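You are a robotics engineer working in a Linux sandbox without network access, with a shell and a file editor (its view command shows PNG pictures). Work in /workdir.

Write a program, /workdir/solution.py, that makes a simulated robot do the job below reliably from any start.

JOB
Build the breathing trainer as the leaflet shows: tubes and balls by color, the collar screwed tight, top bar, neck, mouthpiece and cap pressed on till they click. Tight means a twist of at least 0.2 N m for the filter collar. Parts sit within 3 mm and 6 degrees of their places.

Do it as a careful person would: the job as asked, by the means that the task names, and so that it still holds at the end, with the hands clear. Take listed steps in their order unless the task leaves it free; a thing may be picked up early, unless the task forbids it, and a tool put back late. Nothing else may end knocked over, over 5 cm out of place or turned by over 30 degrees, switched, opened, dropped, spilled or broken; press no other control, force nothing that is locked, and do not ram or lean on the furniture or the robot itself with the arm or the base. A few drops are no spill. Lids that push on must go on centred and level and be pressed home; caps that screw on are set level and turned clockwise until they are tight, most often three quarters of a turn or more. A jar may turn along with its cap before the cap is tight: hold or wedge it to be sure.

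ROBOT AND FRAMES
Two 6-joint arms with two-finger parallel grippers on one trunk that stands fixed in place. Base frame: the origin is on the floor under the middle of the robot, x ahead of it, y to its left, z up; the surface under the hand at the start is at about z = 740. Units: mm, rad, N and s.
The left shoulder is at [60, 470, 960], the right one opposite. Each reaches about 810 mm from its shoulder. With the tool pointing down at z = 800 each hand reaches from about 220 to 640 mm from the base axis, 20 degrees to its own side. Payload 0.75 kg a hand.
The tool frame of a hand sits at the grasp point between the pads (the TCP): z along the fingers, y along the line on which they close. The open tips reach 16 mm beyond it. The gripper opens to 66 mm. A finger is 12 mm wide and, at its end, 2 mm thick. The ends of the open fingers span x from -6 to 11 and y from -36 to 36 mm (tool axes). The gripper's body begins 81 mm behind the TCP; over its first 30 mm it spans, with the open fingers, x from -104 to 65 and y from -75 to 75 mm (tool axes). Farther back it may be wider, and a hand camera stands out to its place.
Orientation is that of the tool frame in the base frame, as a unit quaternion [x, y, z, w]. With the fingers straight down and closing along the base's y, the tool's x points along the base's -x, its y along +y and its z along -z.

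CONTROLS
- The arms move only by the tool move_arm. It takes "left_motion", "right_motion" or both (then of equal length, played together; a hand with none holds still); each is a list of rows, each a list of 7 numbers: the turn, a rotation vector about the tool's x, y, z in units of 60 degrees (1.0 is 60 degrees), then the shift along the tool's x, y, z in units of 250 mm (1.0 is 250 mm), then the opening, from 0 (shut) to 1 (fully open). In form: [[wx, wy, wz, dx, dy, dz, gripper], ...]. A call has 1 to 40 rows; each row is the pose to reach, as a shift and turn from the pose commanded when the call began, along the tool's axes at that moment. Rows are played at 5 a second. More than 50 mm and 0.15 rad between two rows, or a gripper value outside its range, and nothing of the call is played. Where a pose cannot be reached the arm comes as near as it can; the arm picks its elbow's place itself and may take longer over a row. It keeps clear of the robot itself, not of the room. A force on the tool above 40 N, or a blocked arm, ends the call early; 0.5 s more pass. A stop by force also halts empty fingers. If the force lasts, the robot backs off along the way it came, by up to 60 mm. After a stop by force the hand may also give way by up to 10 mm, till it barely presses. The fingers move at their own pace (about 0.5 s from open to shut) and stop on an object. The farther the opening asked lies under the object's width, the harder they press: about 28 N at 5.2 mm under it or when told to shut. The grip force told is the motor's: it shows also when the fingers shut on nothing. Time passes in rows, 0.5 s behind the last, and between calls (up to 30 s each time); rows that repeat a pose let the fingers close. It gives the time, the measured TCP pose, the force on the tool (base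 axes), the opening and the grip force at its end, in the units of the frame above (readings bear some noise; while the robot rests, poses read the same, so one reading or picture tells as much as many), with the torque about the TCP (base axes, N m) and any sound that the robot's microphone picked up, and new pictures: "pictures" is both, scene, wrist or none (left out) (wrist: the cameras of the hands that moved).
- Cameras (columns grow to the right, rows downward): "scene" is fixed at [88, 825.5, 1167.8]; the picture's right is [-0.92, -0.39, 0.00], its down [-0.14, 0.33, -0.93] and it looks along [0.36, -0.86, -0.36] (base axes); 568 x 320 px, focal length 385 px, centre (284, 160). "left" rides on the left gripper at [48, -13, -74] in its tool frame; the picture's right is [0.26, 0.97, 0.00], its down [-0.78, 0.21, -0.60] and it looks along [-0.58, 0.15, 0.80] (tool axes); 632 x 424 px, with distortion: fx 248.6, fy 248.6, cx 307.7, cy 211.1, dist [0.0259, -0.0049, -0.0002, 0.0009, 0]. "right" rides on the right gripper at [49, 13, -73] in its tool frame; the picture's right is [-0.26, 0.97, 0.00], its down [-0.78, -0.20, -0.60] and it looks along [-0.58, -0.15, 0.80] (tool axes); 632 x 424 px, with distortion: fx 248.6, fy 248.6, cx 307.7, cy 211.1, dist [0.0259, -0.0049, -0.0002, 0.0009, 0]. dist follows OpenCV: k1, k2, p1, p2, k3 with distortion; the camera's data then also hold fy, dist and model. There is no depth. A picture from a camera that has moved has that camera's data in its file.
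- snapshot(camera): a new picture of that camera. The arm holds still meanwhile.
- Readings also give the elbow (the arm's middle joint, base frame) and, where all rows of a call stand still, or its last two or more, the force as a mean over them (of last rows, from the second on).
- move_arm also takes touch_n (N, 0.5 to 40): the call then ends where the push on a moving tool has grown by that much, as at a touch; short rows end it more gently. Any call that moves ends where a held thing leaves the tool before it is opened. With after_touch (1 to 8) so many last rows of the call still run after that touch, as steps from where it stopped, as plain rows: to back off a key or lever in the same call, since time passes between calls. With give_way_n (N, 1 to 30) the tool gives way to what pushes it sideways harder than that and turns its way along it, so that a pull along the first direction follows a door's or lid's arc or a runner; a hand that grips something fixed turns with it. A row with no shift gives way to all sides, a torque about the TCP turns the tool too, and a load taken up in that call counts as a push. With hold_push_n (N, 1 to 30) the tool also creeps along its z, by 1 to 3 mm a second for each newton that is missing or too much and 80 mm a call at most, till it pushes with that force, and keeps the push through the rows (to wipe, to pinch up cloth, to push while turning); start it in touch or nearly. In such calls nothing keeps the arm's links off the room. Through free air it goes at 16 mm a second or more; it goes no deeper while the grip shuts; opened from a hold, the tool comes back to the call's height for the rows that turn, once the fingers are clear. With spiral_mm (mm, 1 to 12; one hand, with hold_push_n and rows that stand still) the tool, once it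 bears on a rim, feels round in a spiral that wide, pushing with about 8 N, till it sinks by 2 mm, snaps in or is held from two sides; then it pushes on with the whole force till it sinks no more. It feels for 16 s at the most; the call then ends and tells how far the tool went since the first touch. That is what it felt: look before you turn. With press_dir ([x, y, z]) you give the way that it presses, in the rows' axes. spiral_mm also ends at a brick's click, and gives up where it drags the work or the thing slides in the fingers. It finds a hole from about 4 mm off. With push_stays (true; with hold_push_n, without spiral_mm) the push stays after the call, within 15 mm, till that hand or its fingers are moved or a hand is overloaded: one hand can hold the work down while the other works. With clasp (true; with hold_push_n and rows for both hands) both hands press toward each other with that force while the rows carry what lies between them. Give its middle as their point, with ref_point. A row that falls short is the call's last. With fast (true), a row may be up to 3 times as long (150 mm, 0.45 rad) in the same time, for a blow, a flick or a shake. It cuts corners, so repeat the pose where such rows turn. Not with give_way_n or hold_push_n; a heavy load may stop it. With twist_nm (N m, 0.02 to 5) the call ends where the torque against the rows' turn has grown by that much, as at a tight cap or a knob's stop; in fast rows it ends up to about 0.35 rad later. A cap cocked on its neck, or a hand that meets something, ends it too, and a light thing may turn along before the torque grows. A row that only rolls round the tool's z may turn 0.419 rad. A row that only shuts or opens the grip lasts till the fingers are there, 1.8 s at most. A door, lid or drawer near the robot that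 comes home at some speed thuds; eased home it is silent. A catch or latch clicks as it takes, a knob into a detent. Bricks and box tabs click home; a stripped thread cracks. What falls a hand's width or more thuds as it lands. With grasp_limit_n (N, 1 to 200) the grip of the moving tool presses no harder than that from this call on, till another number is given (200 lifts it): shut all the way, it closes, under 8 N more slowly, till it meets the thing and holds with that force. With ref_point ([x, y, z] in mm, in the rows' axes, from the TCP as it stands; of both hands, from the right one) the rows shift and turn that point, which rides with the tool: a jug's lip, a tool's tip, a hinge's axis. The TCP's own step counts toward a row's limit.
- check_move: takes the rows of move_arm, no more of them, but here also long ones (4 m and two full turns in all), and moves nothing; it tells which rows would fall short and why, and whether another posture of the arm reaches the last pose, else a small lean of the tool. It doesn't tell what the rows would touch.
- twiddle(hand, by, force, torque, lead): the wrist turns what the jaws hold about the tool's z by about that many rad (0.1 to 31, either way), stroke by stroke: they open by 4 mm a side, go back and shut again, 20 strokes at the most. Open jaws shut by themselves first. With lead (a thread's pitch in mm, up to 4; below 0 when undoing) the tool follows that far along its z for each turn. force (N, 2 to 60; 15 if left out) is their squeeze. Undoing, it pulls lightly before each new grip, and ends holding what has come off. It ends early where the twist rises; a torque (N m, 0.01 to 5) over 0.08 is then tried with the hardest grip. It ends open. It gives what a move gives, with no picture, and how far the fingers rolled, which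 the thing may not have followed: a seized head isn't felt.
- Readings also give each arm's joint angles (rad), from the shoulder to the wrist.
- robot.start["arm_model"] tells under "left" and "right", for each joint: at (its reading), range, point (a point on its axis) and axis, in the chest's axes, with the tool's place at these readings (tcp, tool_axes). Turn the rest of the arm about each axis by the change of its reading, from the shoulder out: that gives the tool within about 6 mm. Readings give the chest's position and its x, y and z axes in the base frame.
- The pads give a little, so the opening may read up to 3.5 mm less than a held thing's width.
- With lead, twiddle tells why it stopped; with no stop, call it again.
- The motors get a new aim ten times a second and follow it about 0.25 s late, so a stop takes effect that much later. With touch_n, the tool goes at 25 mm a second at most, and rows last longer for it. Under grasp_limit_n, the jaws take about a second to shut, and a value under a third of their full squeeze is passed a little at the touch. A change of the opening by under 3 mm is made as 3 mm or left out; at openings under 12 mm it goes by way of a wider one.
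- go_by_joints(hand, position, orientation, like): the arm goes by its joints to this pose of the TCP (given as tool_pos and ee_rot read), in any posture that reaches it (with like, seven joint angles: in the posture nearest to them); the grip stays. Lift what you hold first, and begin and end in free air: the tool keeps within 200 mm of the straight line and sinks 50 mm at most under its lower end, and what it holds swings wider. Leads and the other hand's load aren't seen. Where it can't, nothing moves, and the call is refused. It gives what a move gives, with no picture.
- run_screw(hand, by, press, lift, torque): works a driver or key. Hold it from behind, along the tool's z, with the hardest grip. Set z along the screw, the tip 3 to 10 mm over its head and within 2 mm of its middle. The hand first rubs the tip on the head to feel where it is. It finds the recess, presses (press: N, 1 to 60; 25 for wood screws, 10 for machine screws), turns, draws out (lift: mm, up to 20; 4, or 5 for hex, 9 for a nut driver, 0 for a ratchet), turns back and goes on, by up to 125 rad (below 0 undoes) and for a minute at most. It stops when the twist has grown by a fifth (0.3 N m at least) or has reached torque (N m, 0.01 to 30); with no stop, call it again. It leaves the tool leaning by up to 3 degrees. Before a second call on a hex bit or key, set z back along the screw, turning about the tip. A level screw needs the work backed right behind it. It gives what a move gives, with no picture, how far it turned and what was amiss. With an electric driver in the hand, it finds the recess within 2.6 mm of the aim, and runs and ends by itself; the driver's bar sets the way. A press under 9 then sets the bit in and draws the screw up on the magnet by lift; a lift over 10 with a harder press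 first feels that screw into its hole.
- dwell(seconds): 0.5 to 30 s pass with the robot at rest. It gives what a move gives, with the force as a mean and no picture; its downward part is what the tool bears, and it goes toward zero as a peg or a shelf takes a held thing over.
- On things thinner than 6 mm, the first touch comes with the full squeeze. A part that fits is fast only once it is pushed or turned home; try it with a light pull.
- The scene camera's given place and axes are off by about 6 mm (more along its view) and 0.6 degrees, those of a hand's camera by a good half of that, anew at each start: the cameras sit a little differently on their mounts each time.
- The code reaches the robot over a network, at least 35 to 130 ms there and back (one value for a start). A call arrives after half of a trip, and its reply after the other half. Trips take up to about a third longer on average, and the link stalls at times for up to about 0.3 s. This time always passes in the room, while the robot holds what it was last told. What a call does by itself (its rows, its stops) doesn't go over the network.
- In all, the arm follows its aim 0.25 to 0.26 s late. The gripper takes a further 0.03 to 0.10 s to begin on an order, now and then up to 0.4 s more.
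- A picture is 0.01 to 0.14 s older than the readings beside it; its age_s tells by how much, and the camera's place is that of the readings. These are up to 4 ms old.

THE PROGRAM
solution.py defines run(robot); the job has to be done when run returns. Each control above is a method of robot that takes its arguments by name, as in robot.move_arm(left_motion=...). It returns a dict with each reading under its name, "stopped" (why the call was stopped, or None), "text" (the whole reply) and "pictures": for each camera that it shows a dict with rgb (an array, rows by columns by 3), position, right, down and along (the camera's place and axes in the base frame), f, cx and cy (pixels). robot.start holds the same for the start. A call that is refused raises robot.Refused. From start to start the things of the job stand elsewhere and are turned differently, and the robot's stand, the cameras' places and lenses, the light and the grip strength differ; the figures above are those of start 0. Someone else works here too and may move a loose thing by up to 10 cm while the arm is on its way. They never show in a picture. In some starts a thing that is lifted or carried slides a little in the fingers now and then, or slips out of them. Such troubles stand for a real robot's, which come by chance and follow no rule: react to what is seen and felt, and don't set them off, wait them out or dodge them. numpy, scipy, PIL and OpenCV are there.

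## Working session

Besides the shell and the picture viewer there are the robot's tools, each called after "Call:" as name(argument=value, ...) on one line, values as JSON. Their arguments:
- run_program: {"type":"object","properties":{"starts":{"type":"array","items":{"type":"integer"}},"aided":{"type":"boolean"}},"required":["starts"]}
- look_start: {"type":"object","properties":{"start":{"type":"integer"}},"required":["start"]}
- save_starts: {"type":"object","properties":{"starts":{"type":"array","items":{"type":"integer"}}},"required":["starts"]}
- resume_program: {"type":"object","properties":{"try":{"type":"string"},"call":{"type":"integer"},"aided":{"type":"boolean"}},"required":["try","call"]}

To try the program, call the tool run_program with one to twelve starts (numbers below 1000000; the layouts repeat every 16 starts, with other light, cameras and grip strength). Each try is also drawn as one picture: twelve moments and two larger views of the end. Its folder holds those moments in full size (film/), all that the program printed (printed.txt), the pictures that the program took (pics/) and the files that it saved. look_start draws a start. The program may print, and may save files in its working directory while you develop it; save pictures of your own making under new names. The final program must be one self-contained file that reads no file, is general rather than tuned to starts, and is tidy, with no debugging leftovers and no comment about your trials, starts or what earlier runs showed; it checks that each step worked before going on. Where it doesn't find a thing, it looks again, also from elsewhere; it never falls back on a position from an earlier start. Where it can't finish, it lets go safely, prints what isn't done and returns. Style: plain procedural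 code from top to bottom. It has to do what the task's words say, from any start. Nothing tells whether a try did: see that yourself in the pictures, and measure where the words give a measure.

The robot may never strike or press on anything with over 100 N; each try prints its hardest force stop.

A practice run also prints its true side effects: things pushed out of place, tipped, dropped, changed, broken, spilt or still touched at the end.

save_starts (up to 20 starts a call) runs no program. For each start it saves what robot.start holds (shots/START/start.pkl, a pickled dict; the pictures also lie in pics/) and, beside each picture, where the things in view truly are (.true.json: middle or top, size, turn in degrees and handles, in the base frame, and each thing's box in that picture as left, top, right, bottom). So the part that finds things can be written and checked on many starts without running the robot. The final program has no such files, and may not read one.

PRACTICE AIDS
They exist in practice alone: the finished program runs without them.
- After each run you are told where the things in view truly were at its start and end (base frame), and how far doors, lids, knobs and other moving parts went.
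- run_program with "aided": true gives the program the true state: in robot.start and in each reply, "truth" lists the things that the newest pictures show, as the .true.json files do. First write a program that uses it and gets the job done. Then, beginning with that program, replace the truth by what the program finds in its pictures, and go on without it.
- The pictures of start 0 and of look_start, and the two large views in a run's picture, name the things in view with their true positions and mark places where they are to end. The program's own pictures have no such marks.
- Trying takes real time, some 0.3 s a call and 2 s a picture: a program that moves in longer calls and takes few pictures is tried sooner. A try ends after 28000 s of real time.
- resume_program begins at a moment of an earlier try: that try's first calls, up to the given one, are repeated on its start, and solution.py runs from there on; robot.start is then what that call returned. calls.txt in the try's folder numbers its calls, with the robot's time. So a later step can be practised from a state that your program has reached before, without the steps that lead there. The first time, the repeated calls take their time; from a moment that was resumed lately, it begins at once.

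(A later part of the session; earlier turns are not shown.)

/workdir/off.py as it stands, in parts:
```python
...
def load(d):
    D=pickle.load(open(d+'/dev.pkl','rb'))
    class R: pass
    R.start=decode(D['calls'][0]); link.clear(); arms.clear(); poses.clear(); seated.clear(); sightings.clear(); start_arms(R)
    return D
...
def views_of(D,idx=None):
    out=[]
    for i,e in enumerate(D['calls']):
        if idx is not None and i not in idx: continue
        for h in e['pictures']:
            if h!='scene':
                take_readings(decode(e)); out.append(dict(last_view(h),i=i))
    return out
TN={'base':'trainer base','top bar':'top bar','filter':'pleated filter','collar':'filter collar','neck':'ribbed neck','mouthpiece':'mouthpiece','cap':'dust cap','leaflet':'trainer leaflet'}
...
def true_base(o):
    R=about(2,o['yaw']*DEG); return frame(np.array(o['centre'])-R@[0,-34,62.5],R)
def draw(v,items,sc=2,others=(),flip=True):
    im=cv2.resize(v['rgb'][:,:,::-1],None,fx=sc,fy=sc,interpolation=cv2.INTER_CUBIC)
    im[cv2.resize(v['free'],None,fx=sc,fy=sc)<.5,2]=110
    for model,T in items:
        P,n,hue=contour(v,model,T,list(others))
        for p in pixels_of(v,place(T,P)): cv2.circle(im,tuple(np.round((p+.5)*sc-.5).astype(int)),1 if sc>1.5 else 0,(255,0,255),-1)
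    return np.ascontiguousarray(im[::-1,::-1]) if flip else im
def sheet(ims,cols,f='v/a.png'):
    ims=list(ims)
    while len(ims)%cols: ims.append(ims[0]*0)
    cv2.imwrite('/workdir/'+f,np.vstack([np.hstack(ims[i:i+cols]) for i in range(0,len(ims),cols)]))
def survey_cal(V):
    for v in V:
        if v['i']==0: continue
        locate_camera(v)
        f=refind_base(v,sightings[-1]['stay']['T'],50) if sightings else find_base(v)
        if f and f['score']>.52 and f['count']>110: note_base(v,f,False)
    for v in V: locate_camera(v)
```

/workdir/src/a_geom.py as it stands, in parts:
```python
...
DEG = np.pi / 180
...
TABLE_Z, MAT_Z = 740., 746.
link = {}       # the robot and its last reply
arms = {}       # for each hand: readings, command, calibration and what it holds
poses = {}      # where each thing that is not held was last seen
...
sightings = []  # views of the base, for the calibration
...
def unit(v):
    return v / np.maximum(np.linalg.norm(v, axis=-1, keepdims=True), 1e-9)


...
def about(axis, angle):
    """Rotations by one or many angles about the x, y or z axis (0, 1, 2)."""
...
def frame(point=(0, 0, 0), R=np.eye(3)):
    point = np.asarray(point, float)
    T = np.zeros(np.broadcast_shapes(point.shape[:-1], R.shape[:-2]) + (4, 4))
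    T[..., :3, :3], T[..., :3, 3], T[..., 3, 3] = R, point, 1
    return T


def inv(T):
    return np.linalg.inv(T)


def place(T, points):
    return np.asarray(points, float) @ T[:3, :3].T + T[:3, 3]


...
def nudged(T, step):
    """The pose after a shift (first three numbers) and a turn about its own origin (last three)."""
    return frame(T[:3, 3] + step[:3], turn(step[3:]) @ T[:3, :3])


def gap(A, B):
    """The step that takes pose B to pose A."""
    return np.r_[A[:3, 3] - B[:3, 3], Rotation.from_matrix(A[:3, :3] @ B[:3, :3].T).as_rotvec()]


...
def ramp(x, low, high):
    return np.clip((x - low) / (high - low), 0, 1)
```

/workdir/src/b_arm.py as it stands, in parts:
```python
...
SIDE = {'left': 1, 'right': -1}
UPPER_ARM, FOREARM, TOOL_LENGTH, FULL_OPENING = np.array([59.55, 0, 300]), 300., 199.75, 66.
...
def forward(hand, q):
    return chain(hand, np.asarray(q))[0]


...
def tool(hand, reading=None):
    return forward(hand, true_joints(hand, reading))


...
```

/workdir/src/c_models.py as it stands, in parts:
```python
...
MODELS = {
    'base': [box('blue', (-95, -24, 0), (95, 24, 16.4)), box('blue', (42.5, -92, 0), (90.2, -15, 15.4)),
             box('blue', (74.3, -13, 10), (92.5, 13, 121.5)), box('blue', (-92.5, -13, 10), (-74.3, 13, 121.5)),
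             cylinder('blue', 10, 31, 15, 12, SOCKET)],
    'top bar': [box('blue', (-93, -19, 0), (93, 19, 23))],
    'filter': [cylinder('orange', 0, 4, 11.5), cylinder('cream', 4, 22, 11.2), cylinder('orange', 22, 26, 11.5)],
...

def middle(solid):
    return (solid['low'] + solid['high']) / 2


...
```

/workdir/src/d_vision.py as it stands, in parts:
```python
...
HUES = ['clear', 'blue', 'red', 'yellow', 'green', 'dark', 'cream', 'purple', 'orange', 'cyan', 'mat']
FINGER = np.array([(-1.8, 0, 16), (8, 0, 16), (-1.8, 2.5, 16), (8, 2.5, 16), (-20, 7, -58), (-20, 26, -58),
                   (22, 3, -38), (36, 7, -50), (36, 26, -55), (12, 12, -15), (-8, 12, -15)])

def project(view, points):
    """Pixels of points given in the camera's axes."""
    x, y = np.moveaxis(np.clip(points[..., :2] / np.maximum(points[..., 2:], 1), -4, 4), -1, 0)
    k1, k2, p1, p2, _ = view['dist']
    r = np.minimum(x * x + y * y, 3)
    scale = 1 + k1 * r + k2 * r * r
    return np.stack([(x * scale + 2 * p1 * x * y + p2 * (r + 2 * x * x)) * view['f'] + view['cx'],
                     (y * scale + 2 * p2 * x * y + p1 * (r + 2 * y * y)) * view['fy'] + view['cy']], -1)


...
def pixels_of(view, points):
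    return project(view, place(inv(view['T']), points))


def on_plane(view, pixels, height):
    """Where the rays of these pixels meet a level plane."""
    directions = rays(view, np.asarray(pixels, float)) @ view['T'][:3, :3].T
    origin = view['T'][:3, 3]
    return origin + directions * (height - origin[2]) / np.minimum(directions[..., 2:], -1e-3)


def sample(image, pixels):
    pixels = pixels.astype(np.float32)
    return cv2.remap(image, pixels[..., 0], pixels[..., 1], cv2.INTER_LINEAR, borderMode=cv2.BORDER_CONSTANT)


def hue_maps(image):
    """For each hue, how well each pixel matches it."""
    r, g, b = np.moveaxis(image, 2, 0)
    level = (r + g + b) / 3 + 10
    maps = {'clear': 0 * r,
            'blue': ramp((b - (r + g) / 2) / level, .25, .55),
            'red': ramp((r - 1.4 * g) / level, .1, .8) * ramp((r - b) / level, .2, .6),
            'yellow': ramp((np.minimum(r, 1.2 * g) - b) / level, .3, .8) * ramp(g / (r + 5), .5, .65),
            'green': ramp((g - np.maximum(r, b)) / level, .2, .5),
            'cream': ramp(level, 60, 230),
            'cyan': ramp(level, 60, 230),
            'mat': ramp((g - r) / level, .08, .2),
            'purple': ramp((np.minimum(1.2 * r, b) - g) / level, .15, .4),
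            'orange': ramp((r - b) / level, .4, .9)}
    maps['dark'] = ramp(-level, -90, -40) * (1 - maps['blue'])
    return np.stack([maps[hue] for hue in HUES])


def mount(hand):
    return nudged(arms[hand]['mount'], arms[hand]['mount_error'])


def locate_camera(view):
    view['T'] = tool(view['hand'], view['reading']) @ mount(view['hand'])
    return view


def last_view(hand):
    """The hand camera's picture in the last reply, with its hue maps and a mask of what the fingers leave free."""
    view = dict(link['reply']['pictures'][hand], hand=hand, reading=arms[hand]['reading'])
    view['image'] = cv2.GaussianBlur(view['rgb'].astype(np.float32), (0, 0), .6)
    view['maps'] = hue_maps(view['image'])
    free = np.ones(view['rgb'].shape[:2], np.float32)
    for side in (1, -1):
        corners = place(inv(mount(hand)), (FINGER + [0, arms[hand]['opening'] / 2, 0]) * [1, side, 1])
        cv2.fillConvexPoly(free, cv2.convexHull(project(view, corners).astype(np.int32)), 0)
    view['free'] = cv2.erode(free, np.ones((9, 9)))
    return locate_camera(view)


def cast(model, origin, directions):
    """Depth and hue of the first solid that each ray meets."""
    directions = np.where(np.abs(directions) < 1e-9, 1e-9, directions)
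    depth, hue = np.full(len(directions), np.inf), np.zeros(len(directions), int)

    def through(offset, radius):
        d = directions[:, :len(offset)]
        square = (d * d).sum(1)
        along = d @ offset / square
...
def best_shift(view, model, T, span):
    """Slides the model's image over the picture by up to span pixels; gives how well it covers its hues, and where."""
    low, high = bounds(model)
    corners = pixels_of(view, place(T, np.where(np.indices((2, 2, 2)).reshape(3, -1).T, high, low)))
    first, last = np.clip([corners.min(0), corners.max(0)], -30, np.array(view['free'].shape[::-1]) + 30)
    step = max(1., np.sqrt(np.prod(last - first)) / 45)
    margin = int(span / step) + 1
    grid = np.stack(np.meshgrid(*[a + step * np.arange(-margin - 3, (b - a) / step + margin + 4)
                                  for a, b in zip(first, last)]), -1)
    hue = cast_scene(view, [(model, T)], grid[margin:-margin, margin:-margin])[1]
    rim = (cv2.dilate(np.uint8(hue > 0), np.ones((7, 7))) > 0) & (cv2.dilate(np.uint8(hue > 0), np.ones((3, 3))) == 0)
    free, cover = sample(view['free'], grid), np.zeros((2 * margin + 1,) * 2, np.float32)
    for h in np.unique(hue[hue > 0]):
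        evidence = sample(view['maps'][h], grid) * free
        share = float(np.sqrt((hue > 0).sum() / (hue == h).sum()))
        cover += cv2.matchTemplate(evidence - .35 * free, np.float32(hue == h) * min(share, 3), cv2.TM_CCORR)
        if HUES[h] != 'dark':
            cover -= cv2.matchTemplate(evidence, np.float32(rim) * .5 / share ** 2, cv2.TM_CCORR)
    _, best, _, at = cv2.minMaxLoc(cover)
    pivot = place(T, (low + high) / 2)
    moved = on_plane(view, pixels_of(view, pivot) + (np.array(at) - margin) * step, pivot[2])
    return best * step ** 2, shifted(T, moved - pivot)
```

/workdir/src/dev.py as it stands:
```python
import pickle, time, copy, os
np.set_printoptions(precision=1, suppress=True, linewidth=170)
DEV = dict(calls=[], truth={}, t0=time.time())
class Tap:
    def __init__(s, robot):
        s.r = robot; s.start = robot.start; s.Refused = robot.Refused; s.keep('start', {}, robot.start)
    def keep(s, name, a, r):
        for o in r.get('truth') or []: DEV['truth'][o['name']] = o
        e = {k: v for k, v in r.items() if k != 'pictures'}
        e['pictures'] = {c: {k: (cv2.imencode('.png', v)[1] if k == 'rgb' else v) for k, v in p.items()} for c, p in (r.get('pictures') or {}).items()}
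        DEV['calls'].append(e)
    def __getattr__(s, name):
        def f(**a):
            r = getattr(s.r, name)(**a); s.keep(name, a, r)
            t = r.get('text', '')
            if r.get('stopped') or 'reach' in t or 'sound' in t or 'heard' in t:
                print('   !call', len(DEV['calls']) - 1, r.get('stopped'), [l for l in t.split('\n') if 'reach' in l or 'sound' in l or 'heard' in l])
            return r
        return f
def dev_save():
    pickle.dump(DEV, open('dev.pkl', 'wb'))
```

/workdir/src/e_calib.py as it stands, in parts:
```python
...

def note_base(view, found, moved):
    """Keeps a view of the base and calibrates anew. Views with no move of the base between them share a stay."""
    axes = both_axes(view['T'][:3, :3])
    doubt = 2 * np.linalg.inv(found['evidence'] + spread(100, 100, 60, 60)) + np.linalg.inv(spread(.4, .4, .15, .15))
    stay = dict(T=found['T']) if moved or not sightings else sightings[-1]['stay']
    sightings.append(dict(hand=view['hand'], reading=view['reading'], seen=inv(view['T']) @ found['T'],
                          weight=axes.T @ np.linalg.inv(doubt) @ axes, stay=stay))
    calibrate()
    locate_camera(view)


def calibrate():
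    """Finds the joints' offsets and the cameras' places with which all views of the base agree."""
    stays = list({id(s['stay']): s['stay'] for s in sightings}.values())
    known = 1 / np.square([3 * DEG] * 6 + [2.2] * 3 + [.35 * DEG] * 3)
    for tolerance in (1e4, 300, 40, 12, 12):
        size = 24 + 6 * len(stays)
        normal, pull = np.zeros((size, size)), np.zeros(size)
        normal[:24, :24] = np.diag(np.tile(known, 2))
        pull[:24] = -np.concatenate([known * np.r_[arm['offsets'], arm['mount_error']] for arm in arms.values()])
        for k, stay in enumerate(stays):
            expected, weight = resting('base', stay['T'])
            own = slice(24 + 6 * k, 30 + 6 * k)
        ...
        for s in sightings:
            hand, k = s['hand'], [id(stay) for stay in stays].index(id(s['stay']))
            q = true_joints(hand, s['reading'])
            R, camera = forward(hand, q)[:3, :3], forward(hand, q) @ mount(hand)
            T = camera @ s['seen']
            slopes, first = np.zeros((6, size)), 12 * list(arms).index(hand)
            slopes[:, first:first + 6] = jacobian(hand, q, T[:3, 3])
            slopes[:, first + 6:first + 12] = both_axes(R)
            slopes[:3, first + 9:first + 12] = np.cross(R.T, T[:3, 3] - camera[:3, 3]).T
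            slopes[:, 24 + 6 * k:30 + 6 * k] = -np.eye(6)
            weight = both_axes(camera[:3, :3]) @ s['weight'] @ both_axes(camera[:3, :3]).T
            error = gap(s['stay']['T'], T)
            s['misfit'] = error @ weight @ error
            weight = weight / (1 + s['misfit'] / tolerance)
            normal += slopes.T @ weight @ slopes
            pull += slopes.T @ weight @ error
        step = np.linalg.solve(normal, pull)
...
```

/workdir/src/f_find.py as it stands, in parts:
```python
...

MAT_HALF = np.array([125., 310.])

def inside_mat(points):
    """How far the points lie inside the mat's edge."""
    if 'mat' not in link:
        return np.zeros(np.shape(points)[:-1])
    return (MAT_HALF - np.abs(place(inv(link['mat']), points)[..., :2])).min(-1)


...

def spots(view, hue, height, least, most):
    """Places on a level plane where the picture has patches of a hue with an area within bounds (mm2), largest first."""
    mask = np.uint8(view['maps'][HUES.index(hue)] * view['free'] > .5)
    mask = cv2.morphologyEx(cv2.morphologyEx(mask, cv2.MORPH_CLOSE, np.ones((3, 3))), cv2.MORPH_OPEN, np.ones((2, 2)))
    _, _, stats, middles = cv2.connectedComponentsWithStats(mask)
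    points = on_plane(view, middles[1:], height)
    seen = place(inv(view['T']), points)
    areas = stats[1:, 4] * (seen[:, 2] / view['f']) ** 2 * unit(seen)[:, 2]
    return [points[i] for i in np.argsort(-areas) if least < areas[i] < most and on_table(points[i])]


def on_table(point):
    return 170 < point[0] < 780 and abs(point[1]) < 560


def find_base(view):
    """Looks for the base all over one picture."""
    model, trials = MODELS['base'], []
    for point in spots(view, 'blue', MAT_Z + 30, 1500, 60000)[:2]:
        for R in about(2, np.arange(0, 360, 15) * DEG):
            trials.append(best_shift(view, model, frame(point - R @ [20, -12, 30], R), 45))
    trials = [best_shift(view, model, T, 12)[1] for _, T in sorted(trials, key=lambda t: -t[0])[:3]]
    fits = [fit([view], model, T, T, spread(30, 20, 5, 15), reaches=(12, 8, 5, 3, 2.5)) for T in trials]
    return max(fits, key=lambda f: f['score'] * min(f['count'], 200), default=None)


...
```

```bash
cd /workdir; python3 - <<'EOF'
s=open('src/d_vision.py').read()
a=s.index('def mount(hand):'); b=s.index('def cast(model')
s=s[:a]+'''def mount(hand):
    return nudged(frame(FINGERTIP), arms[hand]['mount_error']) @ frame(-FINGERTIP) @ arms[hand]['mount']


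def locate_camera(view):
    view['T'] = tool(view['hand'], view['reading']) @ mount(view['hand'])
    return view


def both_fingers(points, opening):
    return np.array([(points + [0, opening / 2, 0]) * [1, side, 1] for side in (1, -1)])


def mask_fingers(view):
    free = np.ones(view['rgb'].shape[:2], np.float32)
    for corners in place(inv(mount(view['hand'])), both_fingers(FINGER, view['opening'])):
        cv2.fillConvexPoly(free, cv2.convexHull(project(view, corners).astype(np.int32)), 0)
    view['free'] = cv2.erode(free, np.ones((7, 7)))
    return view


def last_view(hand):
    """The hand camera's picture in the last reply, with its hue maps and a mask of what the fingers leave free."""
    view = dict(link['reply']['pictures'][hand], hand=hand, reading=arms[hand]['reading'], opening=arms[hand]['opening'])
    view['image'] = cv2.GaussianBlur(view['rgb'].astype(np.float32), (0, 0), .6)
    view['maps'] = hue_maps(view['image'])
    return locate_camera(mask_fingers(view))


'''+s[b:]
a=s.index('FINGER = '); b=s.index('def project')
s=s[:a]+'''FINGERTIP = np.array([0, 0, 15.7])
FINGER_EDGE = np.array([(16.6, 17.8, -25), (8.5, -.1, 15.7), (-1.5, -.3, 15.7), (-21.3, 4.9, -42)])
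FINGER = np.vstack([FINGER_EDGE, [(-28, 6.5, -60), (20, 5.5, -41), (21, 27, -45), (25, 8, -58), (-20, 30, -58)]])


'''+s[b:]
open('src/d_vision.py','w').write(s)
s=open('src/e_calib.py').read()
s=s.replace('''def note_base(''','''def fit_mount(hand, views):
    """Finds where the camera sits on the hand from the open fingers' edges, which stay put from view to view."""
    levels = [np.log(view['image'].mean(2) + 25) for view in views]
    edges = np.tanh(np.median([np.hypot(*np.gradient(level)) for level in levels], 0) / .05)
    points = np.vstack([np.linspace(a, b, 14)[1:-1] for a, b in zip(FINGER_EDGE, FINGER_EDGE[1:])])
    points = both_fingers(points, FULL_OPENING).reshape(-1, 3)
    grid = (np.indices((25, 25, 25)).reshape(3, -1).T - 12) * [1, 1, 2]
    for step, blur in ((.8, 1.5), (.1, 1.)):
        pixels = project(views[0], place(inv(arms[hand]['mount']), points) - step * grid[:, None])
        best = sample(cv2.GaussianBlur(edges, (0, 0), blur), pixels).mean(1).argmax()
        arms[hand]['mount'] = arms[hand]['mount'] @ frame(step * grid[best])
    for view in views:
        locate_camera(mask_fingers(view))


def note_base(''')
s=s.replace("[2.2] * 3","[.3] * 3").replace("np.cross(R.T, T[:3, 3] - camera[:3, 3]).T","np.cross(R.T, T[:3, 3] - place(forward(hand, q), FINGERTIP)).T")
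open('src/e_calib.py','w').write(s)
s=open('off.py').read()
s=s.replace("def survey_cal(V):\n","def survey_cal(V):\n    for h in SIDE: fit_mount(h,[v for v in V if v['hand']==h])\n")
open('off.py','w').write(s)
EOF
cat > t2.py <<'EOF'
exec(open('off.py').read())
for d in sorted(glob.glob('runs/009_*')):
    D=load(d); V=views_of(D); o=D['truth']['trainer board']; link['mat']=frame(o['centre'],about(2,(o['yaw']+90)*DEG))
    t=time.time(); survey_cal(V); g=gap(sightings[-1]['stay']['T'],true_base(D['truth']['trainer base']))
    print(d,len(sightings),g[:3],g[3:]/DEG,np.array([s['misfit'] for s in sightings]),[arms[h]['offsets']/DEG for h in SIDE],round(time.time()-t,1))
sheet([draw(v,[(MODELS['base'],sightings[-1]['stay']['T'])],1) for v in V],3)
EOF
python3 t2.py
```

```text
runs/009_start107 7 [ 3.7 -1.  -0.5] [-0.1  2.1 -0.1] [0.7 1.7 0.5 2.3 3.1 0.5 0.8] [array([-0.4,  0.4,  0.6,  0.1, -1.3, -1.1]), array([-0.6,  0.2,  0.8,  1.4, -1.5,  0.7])] 2.7
runs/009_start125 4 [ 4.9  1.6 -0.4] [-1.3 -2.6  0.7] [0.7 0.4 0.2 1.7] [array([-1. ,  0.8,  1. ,  0.8,  0. , -4. ]), array([ 1.5,  0.6,  0.7, -2. , -2. , -1.1])] 2.5
runs/009_start143 6 [-1.4 -1.9 -0.1] [-0.2  2.2 -0.5] [0.4 0.7 2.  1.4 0.4 1.5] [array([-1.2,  0.6,  0.3,  1.1,  1. , -2.4]), array([-1.5,  0.3,  0.7,  2.6,  1. , -3. ])] 3.5
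runs/009_start17 5 [3.2 2.2 0.4] [0.1 2.  0.2] [0.3 0.5 2.4 0.4 1.5] [array([-0.5, -0.4,  1.4,  0.1, -0.8, -5.2]), array([ 0.1,  1.1, -0.4, -1.5, -0.3, -0.3])] 2.5
runs/009_start36 7 [-2.1 -2.  -0. ] [-0.3 -0.6 -0. ] [0.3 1.  0.2 0.4 2.9 0.8 1.3] [array([-1.1,  0. ,  0.8,  3. ,  0.8,  3.5]), array([-0.4,  0.5,  0.5, -1.3,  1.6, -1.1])] 2.6
runs/009_start55 5 [ 4.5  5.7 -1.6] [-0.1 -1.3  0.5] [1.1 1.3 0.5 1.6 2.1] [array([-0.1,  0.9,  0.5, -2.8,  0.6, -0.2]), array([-1.2,  0.7,  0.2,  2.6, -1.2,  3.3])] 3.3
runs/009_start73 5 [ 1.7  3.3 -0.1] [ 0.   1.6 -0.2] [0.6 0.3 0.6 0.3 0.9] [array([ 1. ,  0.8,  0.6, -4.7, -0.2, -1.5]), array([ 1.3,  1.1,  0.3, -4.3, -0.6,  1.2])] 3.3
runs/009_start90 4 [ 1.7  4.5 -0.2] [-0.1  0.8  0.5] [0.6 0.2 0.2 0.3] [array([ 0.8,  0.5,  1.6, -4. , -1.8, -2.1]), array([ 0.4,  1.6, -0.4, -1.2, -0.3,  0.1])] 2.4
```

View /workdir/v/a.png

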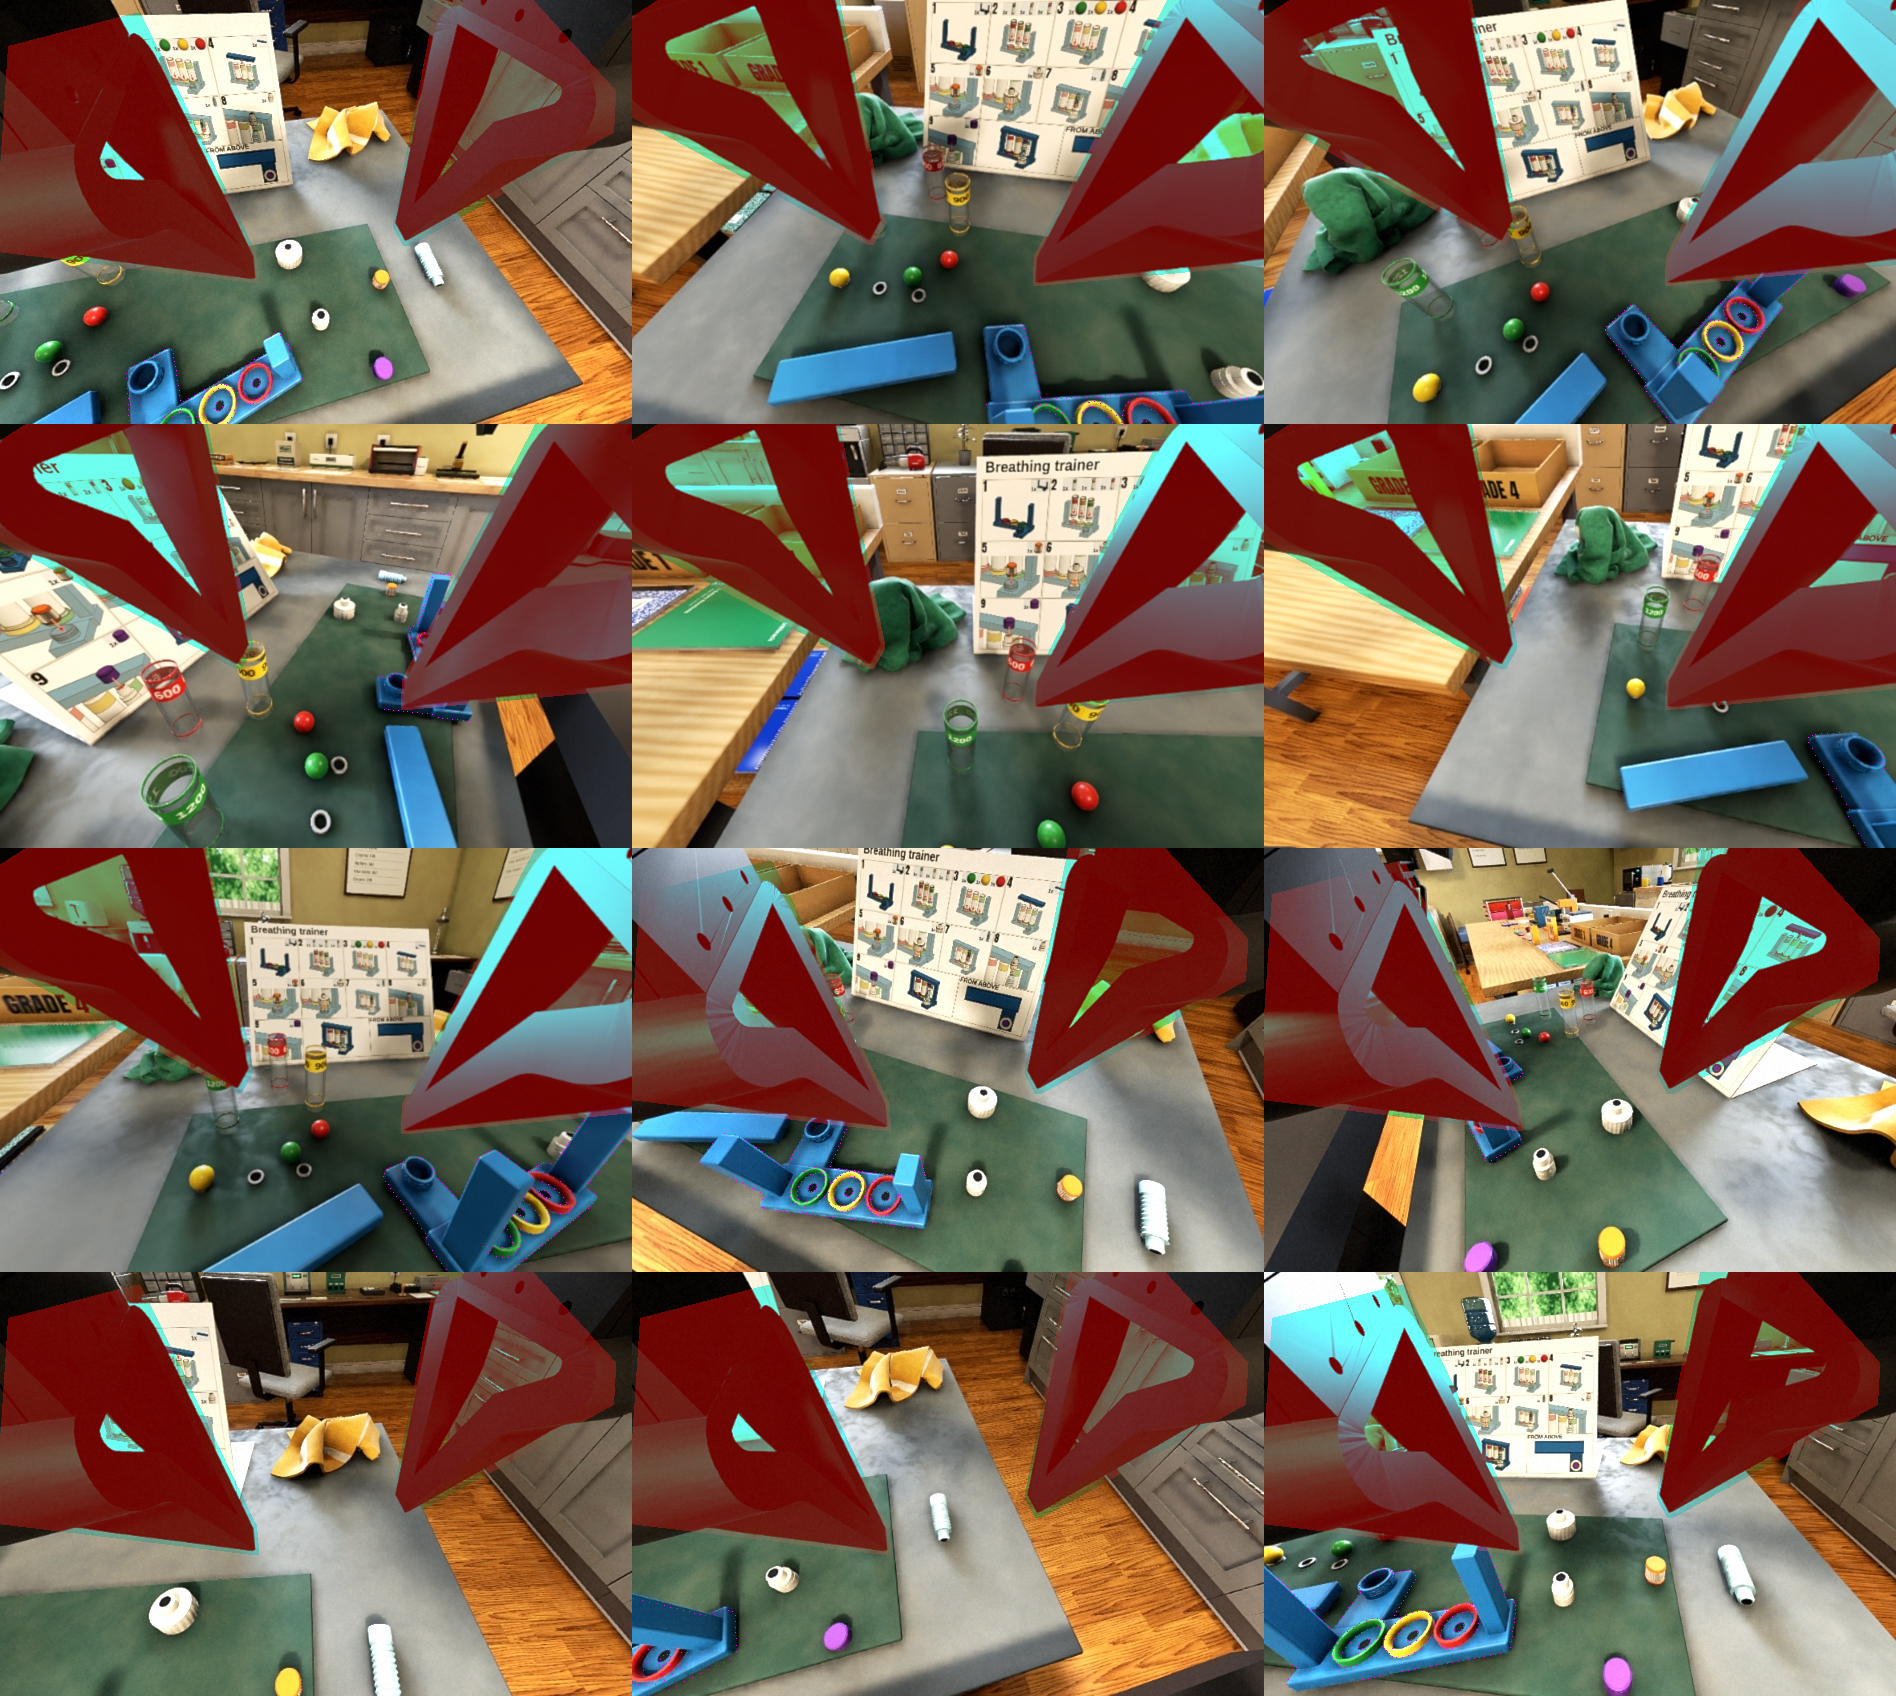

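```bash
cd /workdir; cat > t5.py <<'EOF'
exec(open('off.py').read())
np.set_printoptions(precision=2)
C={}
for d in sorted(glob.glob('runs/009_*')):
    D=load(d); V=views_of(D); o=D['truth']['trainer board']; link['mat']=frame(o['centre'],about(2,(o['yaw']+90)*DEG))
    survey_cal(V); C[d]=copy.deepcopy((arms,sightings[-1]['stay']['T']))
    g=np.stack(np.meshgrid(np.arange(240,600,6.),np.arange(-420,420,6.),[743.]),-1).reshape(-1,3); ins=inside_mat(g)
    for h in SIDE:
        out={}
        for v in V:
            if v['hand']!=h: continue
            for k,P in [('mat',g[ins>20]),('tab',g[ins<-20])]+[(n,np.array(D['truth'][TN[n]]['centre'])+np.random.randn(60,3)*3) for n in ('collar','neck','filter','cap','yellow ball')]:
                u=pixels_of(v,P); ok=(sample(v['free'],u[None])[0]>.9)&(place(inv(v['T']),P)[:,2]>30)
                if ok.sum()>30: out.setdefault(k,[]).append(np.median(sample(v['image'],u[None])[0][ok],0))
        print(d[14:],h[0],' '.join('%s %s'%(k,np.median(c,0).astype(int).tolist()) for k,c in out.items()),'mat lv',[int(c[1]) for c in out['mat']])
pickle.dump(C,open('cal009.pkl','wb'))
EOF
python3 t5.py
```

```text
107 l mat [61, 84, 74] tab [117, 120, 118] collar [219, 210, 195] yellow ball [241, 210, 52] cap [169, 89, 196] neck [156, 177, 177] mat lv [84, 87, 84, 73, 83, 89]
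107 r mat [63, 81, 68] tab [128, 121, 119] collar [230, 208, 194] neck [188, 196, 193] filter [230, 206, 190] cap [176, 90, 192] yellow ball [225, 193, 102] mat lv [80, 81, 84, 90, 81, 73]
125 l mat [66, 87, 71] tab [140, 130, 119] yellow ball [247, 241, 112] collar [185, 165, 141] neck [191, 209, 204] filter [182, 110, 58] cap [23, 88, 144] mat lv [84, 87, 82, 88, 87, 91]
125 r mat [60, 84, 68] tab [134, 132, 119] collar [144, 134, 113] neck [195, 216, 213] cap [178, 100, 202] filter [231, 160, 69] yellow ball [213, 203, 116] mat lv [85, 82, 84, 84, 84, 78]
143 l mat [47, 63, 46] tab [120, 122, 118] collar [188, 171, 139] yellow ball [229, 201, 57] cap [71, 32, 98] neck [134, 159, 154] mat lv [68, 65, 64, 58, 59, 63]
143 r mat [56, 74, 55] tab [125, 121, 120] collar [200, 183, 154] neck [185, 199, 191] filter [227, 166, 50] cap [156, 75, 169] yellow ball [199, 170, 40] mat lv [77, 76, 72, 69, 76, 70]
17 l mat [58, 82, 70] tab [131, 128, 119] collar [223, 215, 202] yellow ball [242, 211, 54] neck [160, 185, 187] filter [133, 90, 58] cap [150, 93, 173] mat lv [83, 80, 82, 85, 95, 78]
17 r mat [71, 94, 77] tab [147, 140, 125] collar [244, 230, 212] neck [216, 227, 222] filter [196, 152, 99] cap [185, 95, 201] yellow ball [242, 211, 87] mat lv [98, 95, 88, 94, 105, 81]
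36 l mat [75, 102, 85] tab [163, 160, 147] yellow ball [253, 245, 115] collar [233, 218, 194] neck [197, 213, 210] filter [247, 237, 223] cap [167, 91, 181] mat lv [99, 109, 108, 101, 104, 98]
36 r mat [78, 103, 83] tab [157, 155, 145] collar [222, 216, 202] neck [168, 194, 199] filter [223, 216, 209] cap [194, 114, 216] yellow ball [235, 226, 120] mat lv [100, 111, 108, 100, 105, 91]
55 l mat [84, 106, 87] tab [172, 162, 153] yellow ball [253, 251, 89] collar [253, 249, 230] filter [231, 189, 134] cap [211, 110, 222] neck [252, 252, 251] mat lv [93, 99, 118, 105, 113, 107]
55 r mat [82, 102, 79] tab [176, 165, 152] collar [229, 213, 188] filter [177, 126, 89] cap [201, 115, 208] neck [184, 196, 182] yellow ball [232, 207, 92] mat lv [100, 97, 96, 105, 105, 103]
73 l mat [65, 83, 73] tab [131, 124, 123] yellow ball [254, 243, 94] cap [197, 99, 219] collar [230, 214, 194] neck [171, 182, 183] filter [147, 115, 78] mat lv [72, 92, 85, 76, 81, 88]
73 r mat [67, 87, 73] tab [149, 143, 142] collar [236, 221, 203] neck [199, 213, 209] filter [251, 187, 84] cap [196, 104, 210] yellow ball [233, 202, 65] mat lv [85, 90, 83, 88, 99, 82]
90 l mat [54, 76, 61] tab [137, 135, 118] yellow ball [223, 185, 36] cap [180, 86, 199] collar [241, 232, 211] neck [235, 248, 249] filter [116, 102, 82] mat lv [76, 76, 87, 73, 85, 69]
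90 r mat [78, 107, 84] tab [169, 169, 161] collar [252, 246, 221] neck [252, 254, 253] filter [254, 232, 78] cap [239, 129, 254] yellow ball [241, 207, 57] mat lv [108, 106, 95, 110, 108, 99]
```

```bash
cd /workdir; python3 - <<'EOF'
s=open('src/d_vision.py').read()
s=s.replace("""            'cream': ramp(level, 60, 230),
            'cyan': ramp(level, 60, 230),
            'mat': ramp((g - r) / level, .08, .2),""","""            'cream': ramp(np.minimum(r, 1.5 * b), 60, 230),
            'cyan': ramp(np.minimum(g, 1.3 * r), 90, 250) * .7 + ramp((g - r) / level, 0, .1) * ramp(r, 80, 120) * .3,
            'mat': ramp((g - r) / level, .08, .2) * ramp((g - b) / level, -.05, .03),""")
open('src/d_vision.py','w').write(s)
EOF
cat >> off.py <<'EOF'
def load_old(d):
    L=pickle.load(open(d+'/log.pkl','rb')); D=dict(calls=[],truth={})
    for e in L:
        e=dict(e); e['pictures']={c:dict(p,rgb=cv2.imencode('.png',p['rgb'])[1]) for c,p in (e.get('pictures') or {}).items()}; D['calls'].append(e)
        for o in e.get('truth') or []: D['truth'][o['name']]=o
    pickle.dump(D,open(d+'/dev.pkl','wb'))
EOF
python3 - <<'EOF'
exec(open('off.py').read())
for s in (2,4,11):
    d='runs/004_start%d'%s; load_old(d); D=load(d); V=views_of(D); print(s,[(v['i'],v['hand'][0],int(v['opening'])) for v in V],len(D['truth']))
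sheet([cv2.putText(np.ascontiguousarray(cv2.resize(v['rgb'][::-1,::-1,::-1],None,fx=.5,fy=.5,interpolation=cv2.INTER_AREA)),str(v['i']),(3,20),0,.7,(0,255,255),2) for v in V],6)
EOF
```

```text
2 [(0, 'r', 66), (0, 'l', 66), (3, 'r', 66), (4, 'r', 66), (5, 'r', 66), (6, 'r', 66), (7, 'r', 66), (8, 'r', 66), (9, 'r', 66), (10, 'r', 66), (11, 'r', 66), (12, 'r', 66), (13, 'r', 66), (15, 'r', 66), (16, 'r', 66), (17, 'r', 66), (18, 'r', 66), (19, 'r', 66), (20, 'r', 66), (21, 'r', 66), (22, 'l', 66), (23, 'l', 66), (24, 'l', 66), (26, 'l', 66), (27, 'l', 66), (28, 'l', 66), (29, 'l', 66), (30, 'l', 66), (31, 'l', 66), (32, 'l', 66), (33, 'l', 66)] 17
4 [(0, 'r', 65), (0, 'l', 65), (3, 'r', 65), (4, 'r', 65), (5, 'r', 65), (6, 'r', 65), (7, 'r', 65), (8, 'r', 65), (9, 'r', 65), (10, 'r', 65), (11, 'r', 65), (12, 'r', 65), (13, 'r', 65), (15, 'r', 65), (16, 'r', 65), (17, 'r', 65), (18, 'r', 65), (19, 'r', 65), (20, 'r', 65), (21, 'l', 65), (22, 'l', 65), (23, 'l', 65), (24, 'l', 65), (26, 'l', 65), (27, 'l', 65), (28, 'l', 65), (29, 'l', 65), (30, 'l', 65), (31, 'l', 65), (32, 'l', 65), (33, 'l', 65)] 17
11 [(0, 'r', 66), (0, 'l', 66), (3, 'r', 66), (4, 'r', 66), (5, 'r', 66), (6, 'r', 66), (7, 'r', 66), (8, 'r', 66), (9, 'r', 66), (11, 'r', 66), (12, 'r', 66), (13, 'r', 66), (14, 'r', 66), (15, 'r', 66), (16, 'r', 66), (17, 'r', 66), (18, 'l', 66), (19, 'l', 66), (21, 'l', 66), (22, 'l', 66), (23, 'l', 66), (24, 'l', 66), (25, 'l', 66), (26, 'l', 66), (27, 'l', 66), (28, 'l', 66)] 17
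```

View /workdir/v/a.png

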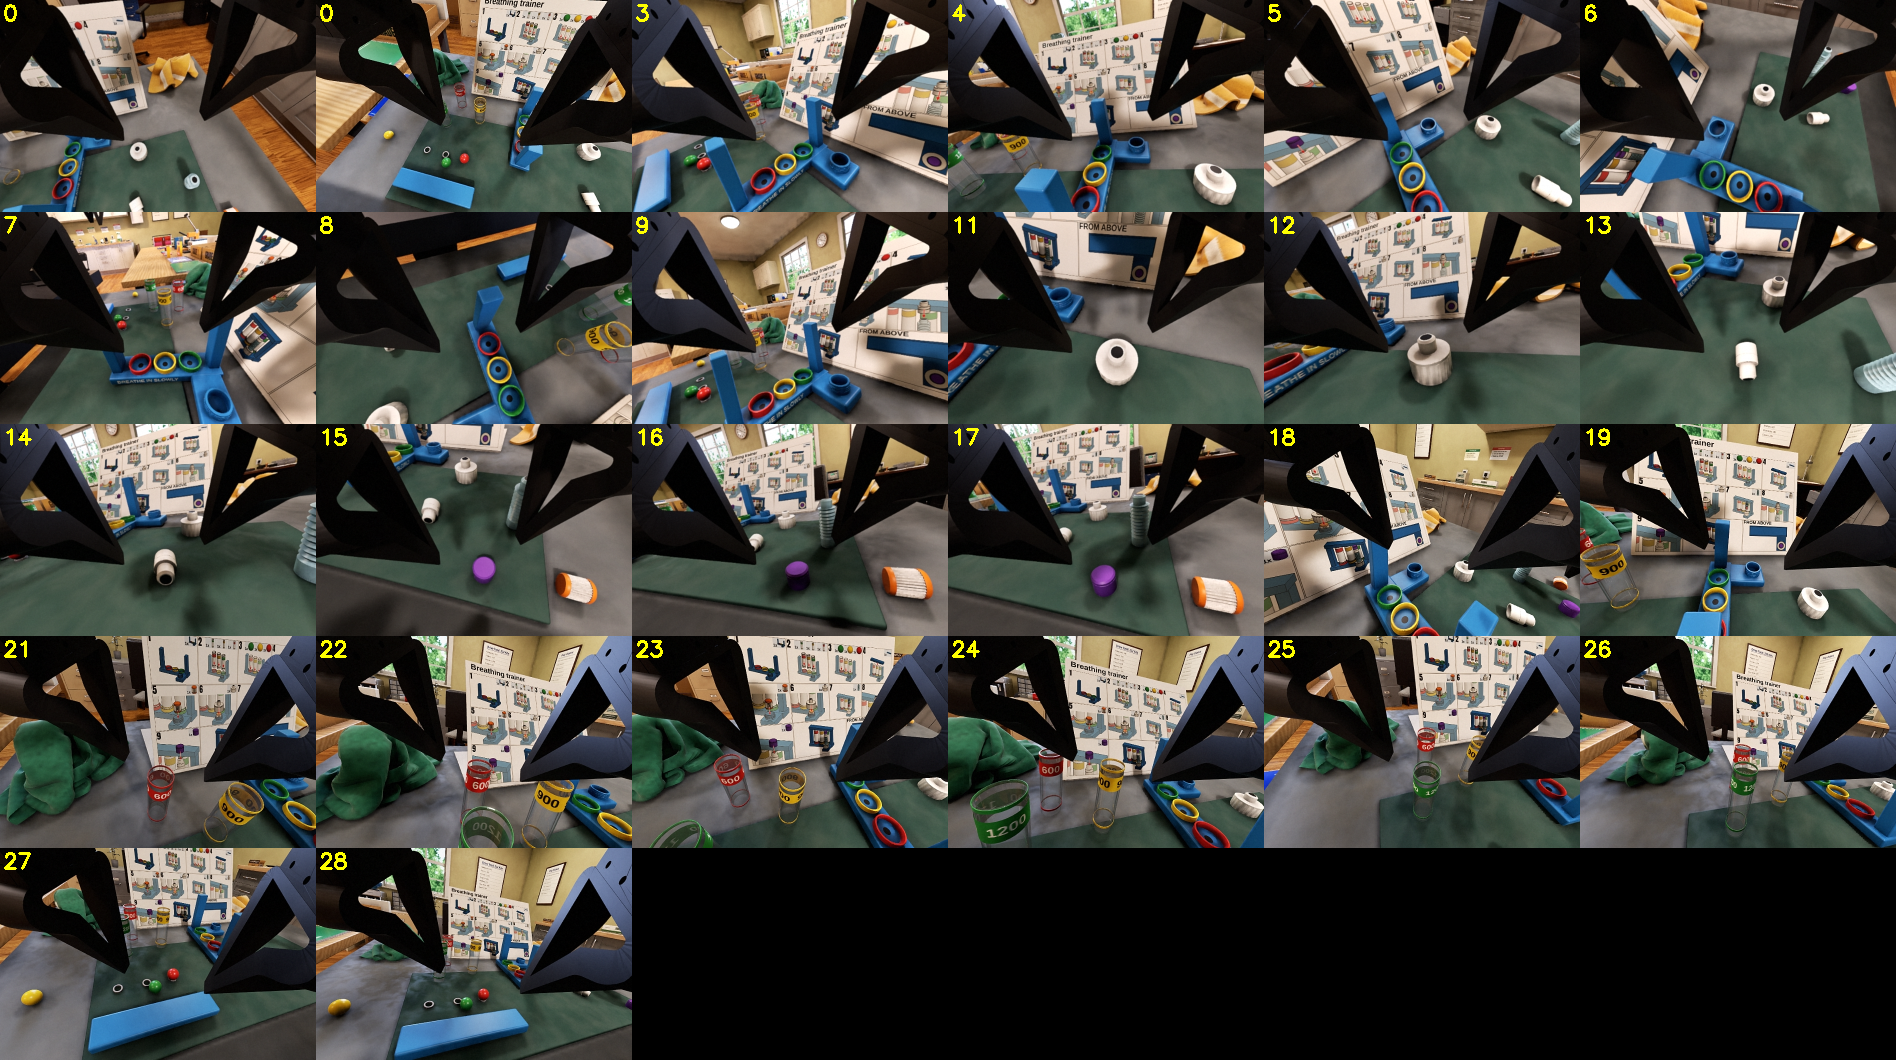

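```bash
cd /workdir; python3 - <<'EOF'
s=open('src/f_find.py').read()
a=s.index('def spots('); b=s.index('def on_table')
s=s[:a]+'''def overhead(views, hue, height):
    """How well a level plane matches a hue on average (2 mm cells from PLAN_CORNER on), and where it is seen at all."""
    points = np.dstack([np.moveaxis(np.indices((350, 560)), 0, -1) * 2 + PLAN_CORNER, np.full((350, 560), height)])
    total = seen = 0
    for view in views:
        ahead = place(inv(view['T']), points)
        pixels = project(view, ahead)
        free = sample(view['free'], pixels) * (ahead[..., 2] > 30)
        total, seen = total + free * sample(view['maps'][HUES.index(hue)], pixels), seen + free
    return total / np.maximum(seen, .01), seen > .5


def best_rectangle(evidence, half, widest_yaw, apron=0):
    """The pose on the plan of the rectangle that holds the most evidence, with the least in an apron before it."""
    cells, trials = np.moveaxis(np.indices((351, 351)), 0, -1) * 2. - 350, []
    evidence = np.pad(np.float32(evidence), 175)
    for R in about(2, np.arange(-widest_yaw, widest_yaw + .1, 1) * DEG):
        x, y = np.moveaxis(cells @ R[:2, :2], -1, 0)
        shape = (np.abs(y) < half[1]) * (1. * (np.abs(x) < half[0]) - (x < -half[0]) * (x > -half[0] - apron))
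        _, best, _, at = cv2.minMaxLoc(cv2.matchTemplate(evidence, np.float32(shape), cv2.TM_CCORR))
        trials.append((best / (shape > 0).sum(), frame(np.r_[PLAN_CORNER + 2 * np.array(at[::-1]), TABLE_Z], R)))
    return max(trials, key=lambda trial: trial[0])


def find_mat(views):
    match, seen = overhead(views, 'mat', MAT_Z)
    score, link['mat'] = best_rectangle(np.clip(match - .4, -.3, .3) * seen, MAT_HALF, 10)
    return score > .1


def find_leaflet(views):
    match, seen = overhead(views, 'cream', TABLE_Z)
    cells = np.dstack([np.moveaxis(np.indices(match.shape), 0, -1) * 2 + PLAN_CORNER, 0 * match])
    seen &= inside_mat(cells) < -5
    table = np.median(match[seen & (inside_mat(cells) > -60)])
    score, T = best_rectangle(np.clip(match - (1 + 2 * table) / 3, -.1, .1) * seen, (40, 210), 20, 40)
    if score > .03:
        poses['leaflet'] = T @ frame((-40, 0, 0), about(1, LEAFLET_LEAN))


def taken(view, names):
    """A mask of the picture's parts that show these things."""
    mask = np.zeros(view['free'].shape, np.uint8)
    for name in names:
        for solid in MODELS[name]:
            points = corners(solid['low'] - 2, solid['high'] + 2)
            ahead = place(inv(view['T']) @ poses[name], np.linspace(points[:4], points[4:], 12).reshape(-1, 3))
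            if solid['hue'] != 'clear' and (ahead[:, 2] > 20).any():
                cv2.fillConvexPoly(mask, cv2.convexHull(project(view, ahead[ahead[:, 2] > 20]).astype(np.int32)), 1)
    return mask


def spots(view, hue, height, least, most, known=()):
    """The middle pixels of the patches of a hue, largest first, whose area at that height lies within bounds (mm2)."""
    if hue in ('cream', 'cyan'):
        level = view['image'][..., :2].min(2)
        match = ramp(level / (cv2.morphologyEx(level, cv2.MORPH_OPEN, np.ones((71, 71))) + 20), 1.1, 1.5) * (level > 110)
        level = cv2.GaussianBlur(level, (0, 0), 1.5)
        match *= level > cv2.medianBlur(np.uint8(level), 91) * 1.12 + 8
    else:
        match = view['maps'][HUES.index(hue)]
    mask = np.uint8(match * view['free'] * (1 - taken(view, known)) > .5)
    mask = cv2.morphologyEx(cv2.morphologyEx(mask, cv2.MORPH_CLOSE, np.ones((3, 3))), cv2.MORPH_OPEN, np.ones((2, 2)))
    _, _, stats, middles = cv2.connectedComponentsWithStats(mask)
    points = on_plane(view, middles[1:], height)
    seen = place(inv(view['T']), points)
    areas = stats[1:, 4] * (seen[:, 2] / view['f']) ** 2 * unit(seen)[:, 2]
    return [middles[i + 1] for i in np.argsort(-areas) if least < areas[i] < most and on_table(points[i])]


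'''+s[b:]
s=s.replace("MAT_HALF = np.array([125., 310.])","MAT_HALF, PLAN_CORNER, LEAFLET_LEAN = np.array([125., 310.]), np.array([160., -560.]), 30 * DEG")
s=s.replace("""    for point in spots(view, 'blue', MAT_Z + 30, 1500, 60000)[:2]:
""","""    for pixel in spots(view, 'blue', MAT_Z + 30, 1500, 60000)[:2]:
        point = on_plane(view, pixel, MAT_Z + 30)
""")
open('src/f_find.py','w').write(s)
s=open('src/c_models.py').read()
s=s.replace('''def middle(''','''def corners(low, high):
    return np.where(np.indices((2, 2, 2)).reshape(3, -1).T[:, ::-1], high, low)


def middle(''')
open('src/c_models.py','w').write(s)
s=open('src/d_vision.py').read()
s=s.replace("""    corners = pixels_of(view, place(T, np.where(np.indices((2, 2, 2)).reshape(3, -1).T, high, low)))
    first, last = np.clip([corners.min(0), corners.max(0)]""","""    extent = pixels_of(view, place(T, corners(low, high)))
    first, last = np.clip([extent.min(0), extent.max(0)]""").replace("for corners in place(inv(mount","for points in place(inv(mount").replace("project(view, corners)","project(view, points)")
open('src/d_vision.py','w').write(s)
EOF
cat >> off.py <<'EOF'
def cal_run(d):
    D=load(d); V=views_of(D)
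    if os.path.exists(d+'/cal.pkl'):
        a,l,p=pickle.load(open(d+'/cal.pkl','rb'))
        for h in SIDE: arms[h].update({k:a[h][k] for k in ('offsets','mount','mount_error')})
        link.update(l); poses.update(p)
        for v in V: locate_camera(mask_fingers(v))
        return D,V
    survey_cal(V); find_mat(V); calibrate()
    for v in V: locate_camera(v)
    find_mat(V); poses['base']=sightings[-1]['stay']['T']
    pickle.dump((arms,dict(mat=link['mat']),poses),open(d+'/cal.pkl','wb')); return D,V
EOF
cat > t6.py <<'EOF'
exec(open('off.py').read())
ims=[]
for d in sorted(glob.glob('runs/009_*')+glob.glob('runs/004_*')):
    D,V=cal_run(d); o=D['truth']['trainer board']; t=time.time(); find_leaflet(V); t=time.time()-t
    g=gap(link['mat'],frame(o['centre'],about(2,(o['yaw']+90)*DEG))); o=D['truth']['trainer leaflet']; R=about(2,(o['yaw']+90)*DEG)
    g2=gap(poses['leaflet']@frame(R=about(1,-LEAFLET_LEAN)),frame(o['centre']-R@[96.5,0,133],R)) if 'leaflet' in poses else np.zeros(6)
    print(d,g[:2],(g[5:]/DEG),g2[:2],g2[5:]/DEG,o['size'],round(t,1),gap(poses['base'],true_base(D['truth']['trainer base']))[:3])
    if len(ims)<6 and '009' in d:
        for v in (V[2],V[3],V[9]): ims.append(np.ascontiguousarray((v['rgb'][:,:,::-1]*(1-.5*taken(v,list(poses)))[...,None]).astype(np.uint8)[::-1,::-1]))
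sheet(ims,3)
EOF
python3 t6.py
```

```text
runs/004_start11 [2. 0.] [0.] [ 8.5 -2.7] [1.] [420.0, 193.0, 265.0] 1.7 [ 4.2 -0.6  1.5]
runs/004_start2 [-2.  0.] [0.] [0.4 3. ] [0.] [420.0, 193.0, 265.0] 1.7 [2.3 0.2 0.9]
runs/004_start4 [-2. -2.] [0.] [  1.2 -16.9] [0.] [420.0, 193.0, 265.0] 1.9 [-0.7 -2.6  1.8]
runs/009_start107 [4. 0.] [0.] [ 4.5 -4. ] [0.] [420.0, 193.0, 265.0] 1.3 [ 3.7 -1.  -0.5]Traceback (most recent call last):
  File "/workdir/t6.py", line 5, in <module>
    g=gap(link['mat'],frame(o['centre'],about(2,(o['yaw']+90)*DEG))); o=D['truth']['trainer leaflet']; R=about(2,(o['yaw']+90)*DEG)
                                                                        ~~~~~~~~~~^^^^^^^^^^^^^^^^^^^
KeyError: 'trainer leaflet'
```

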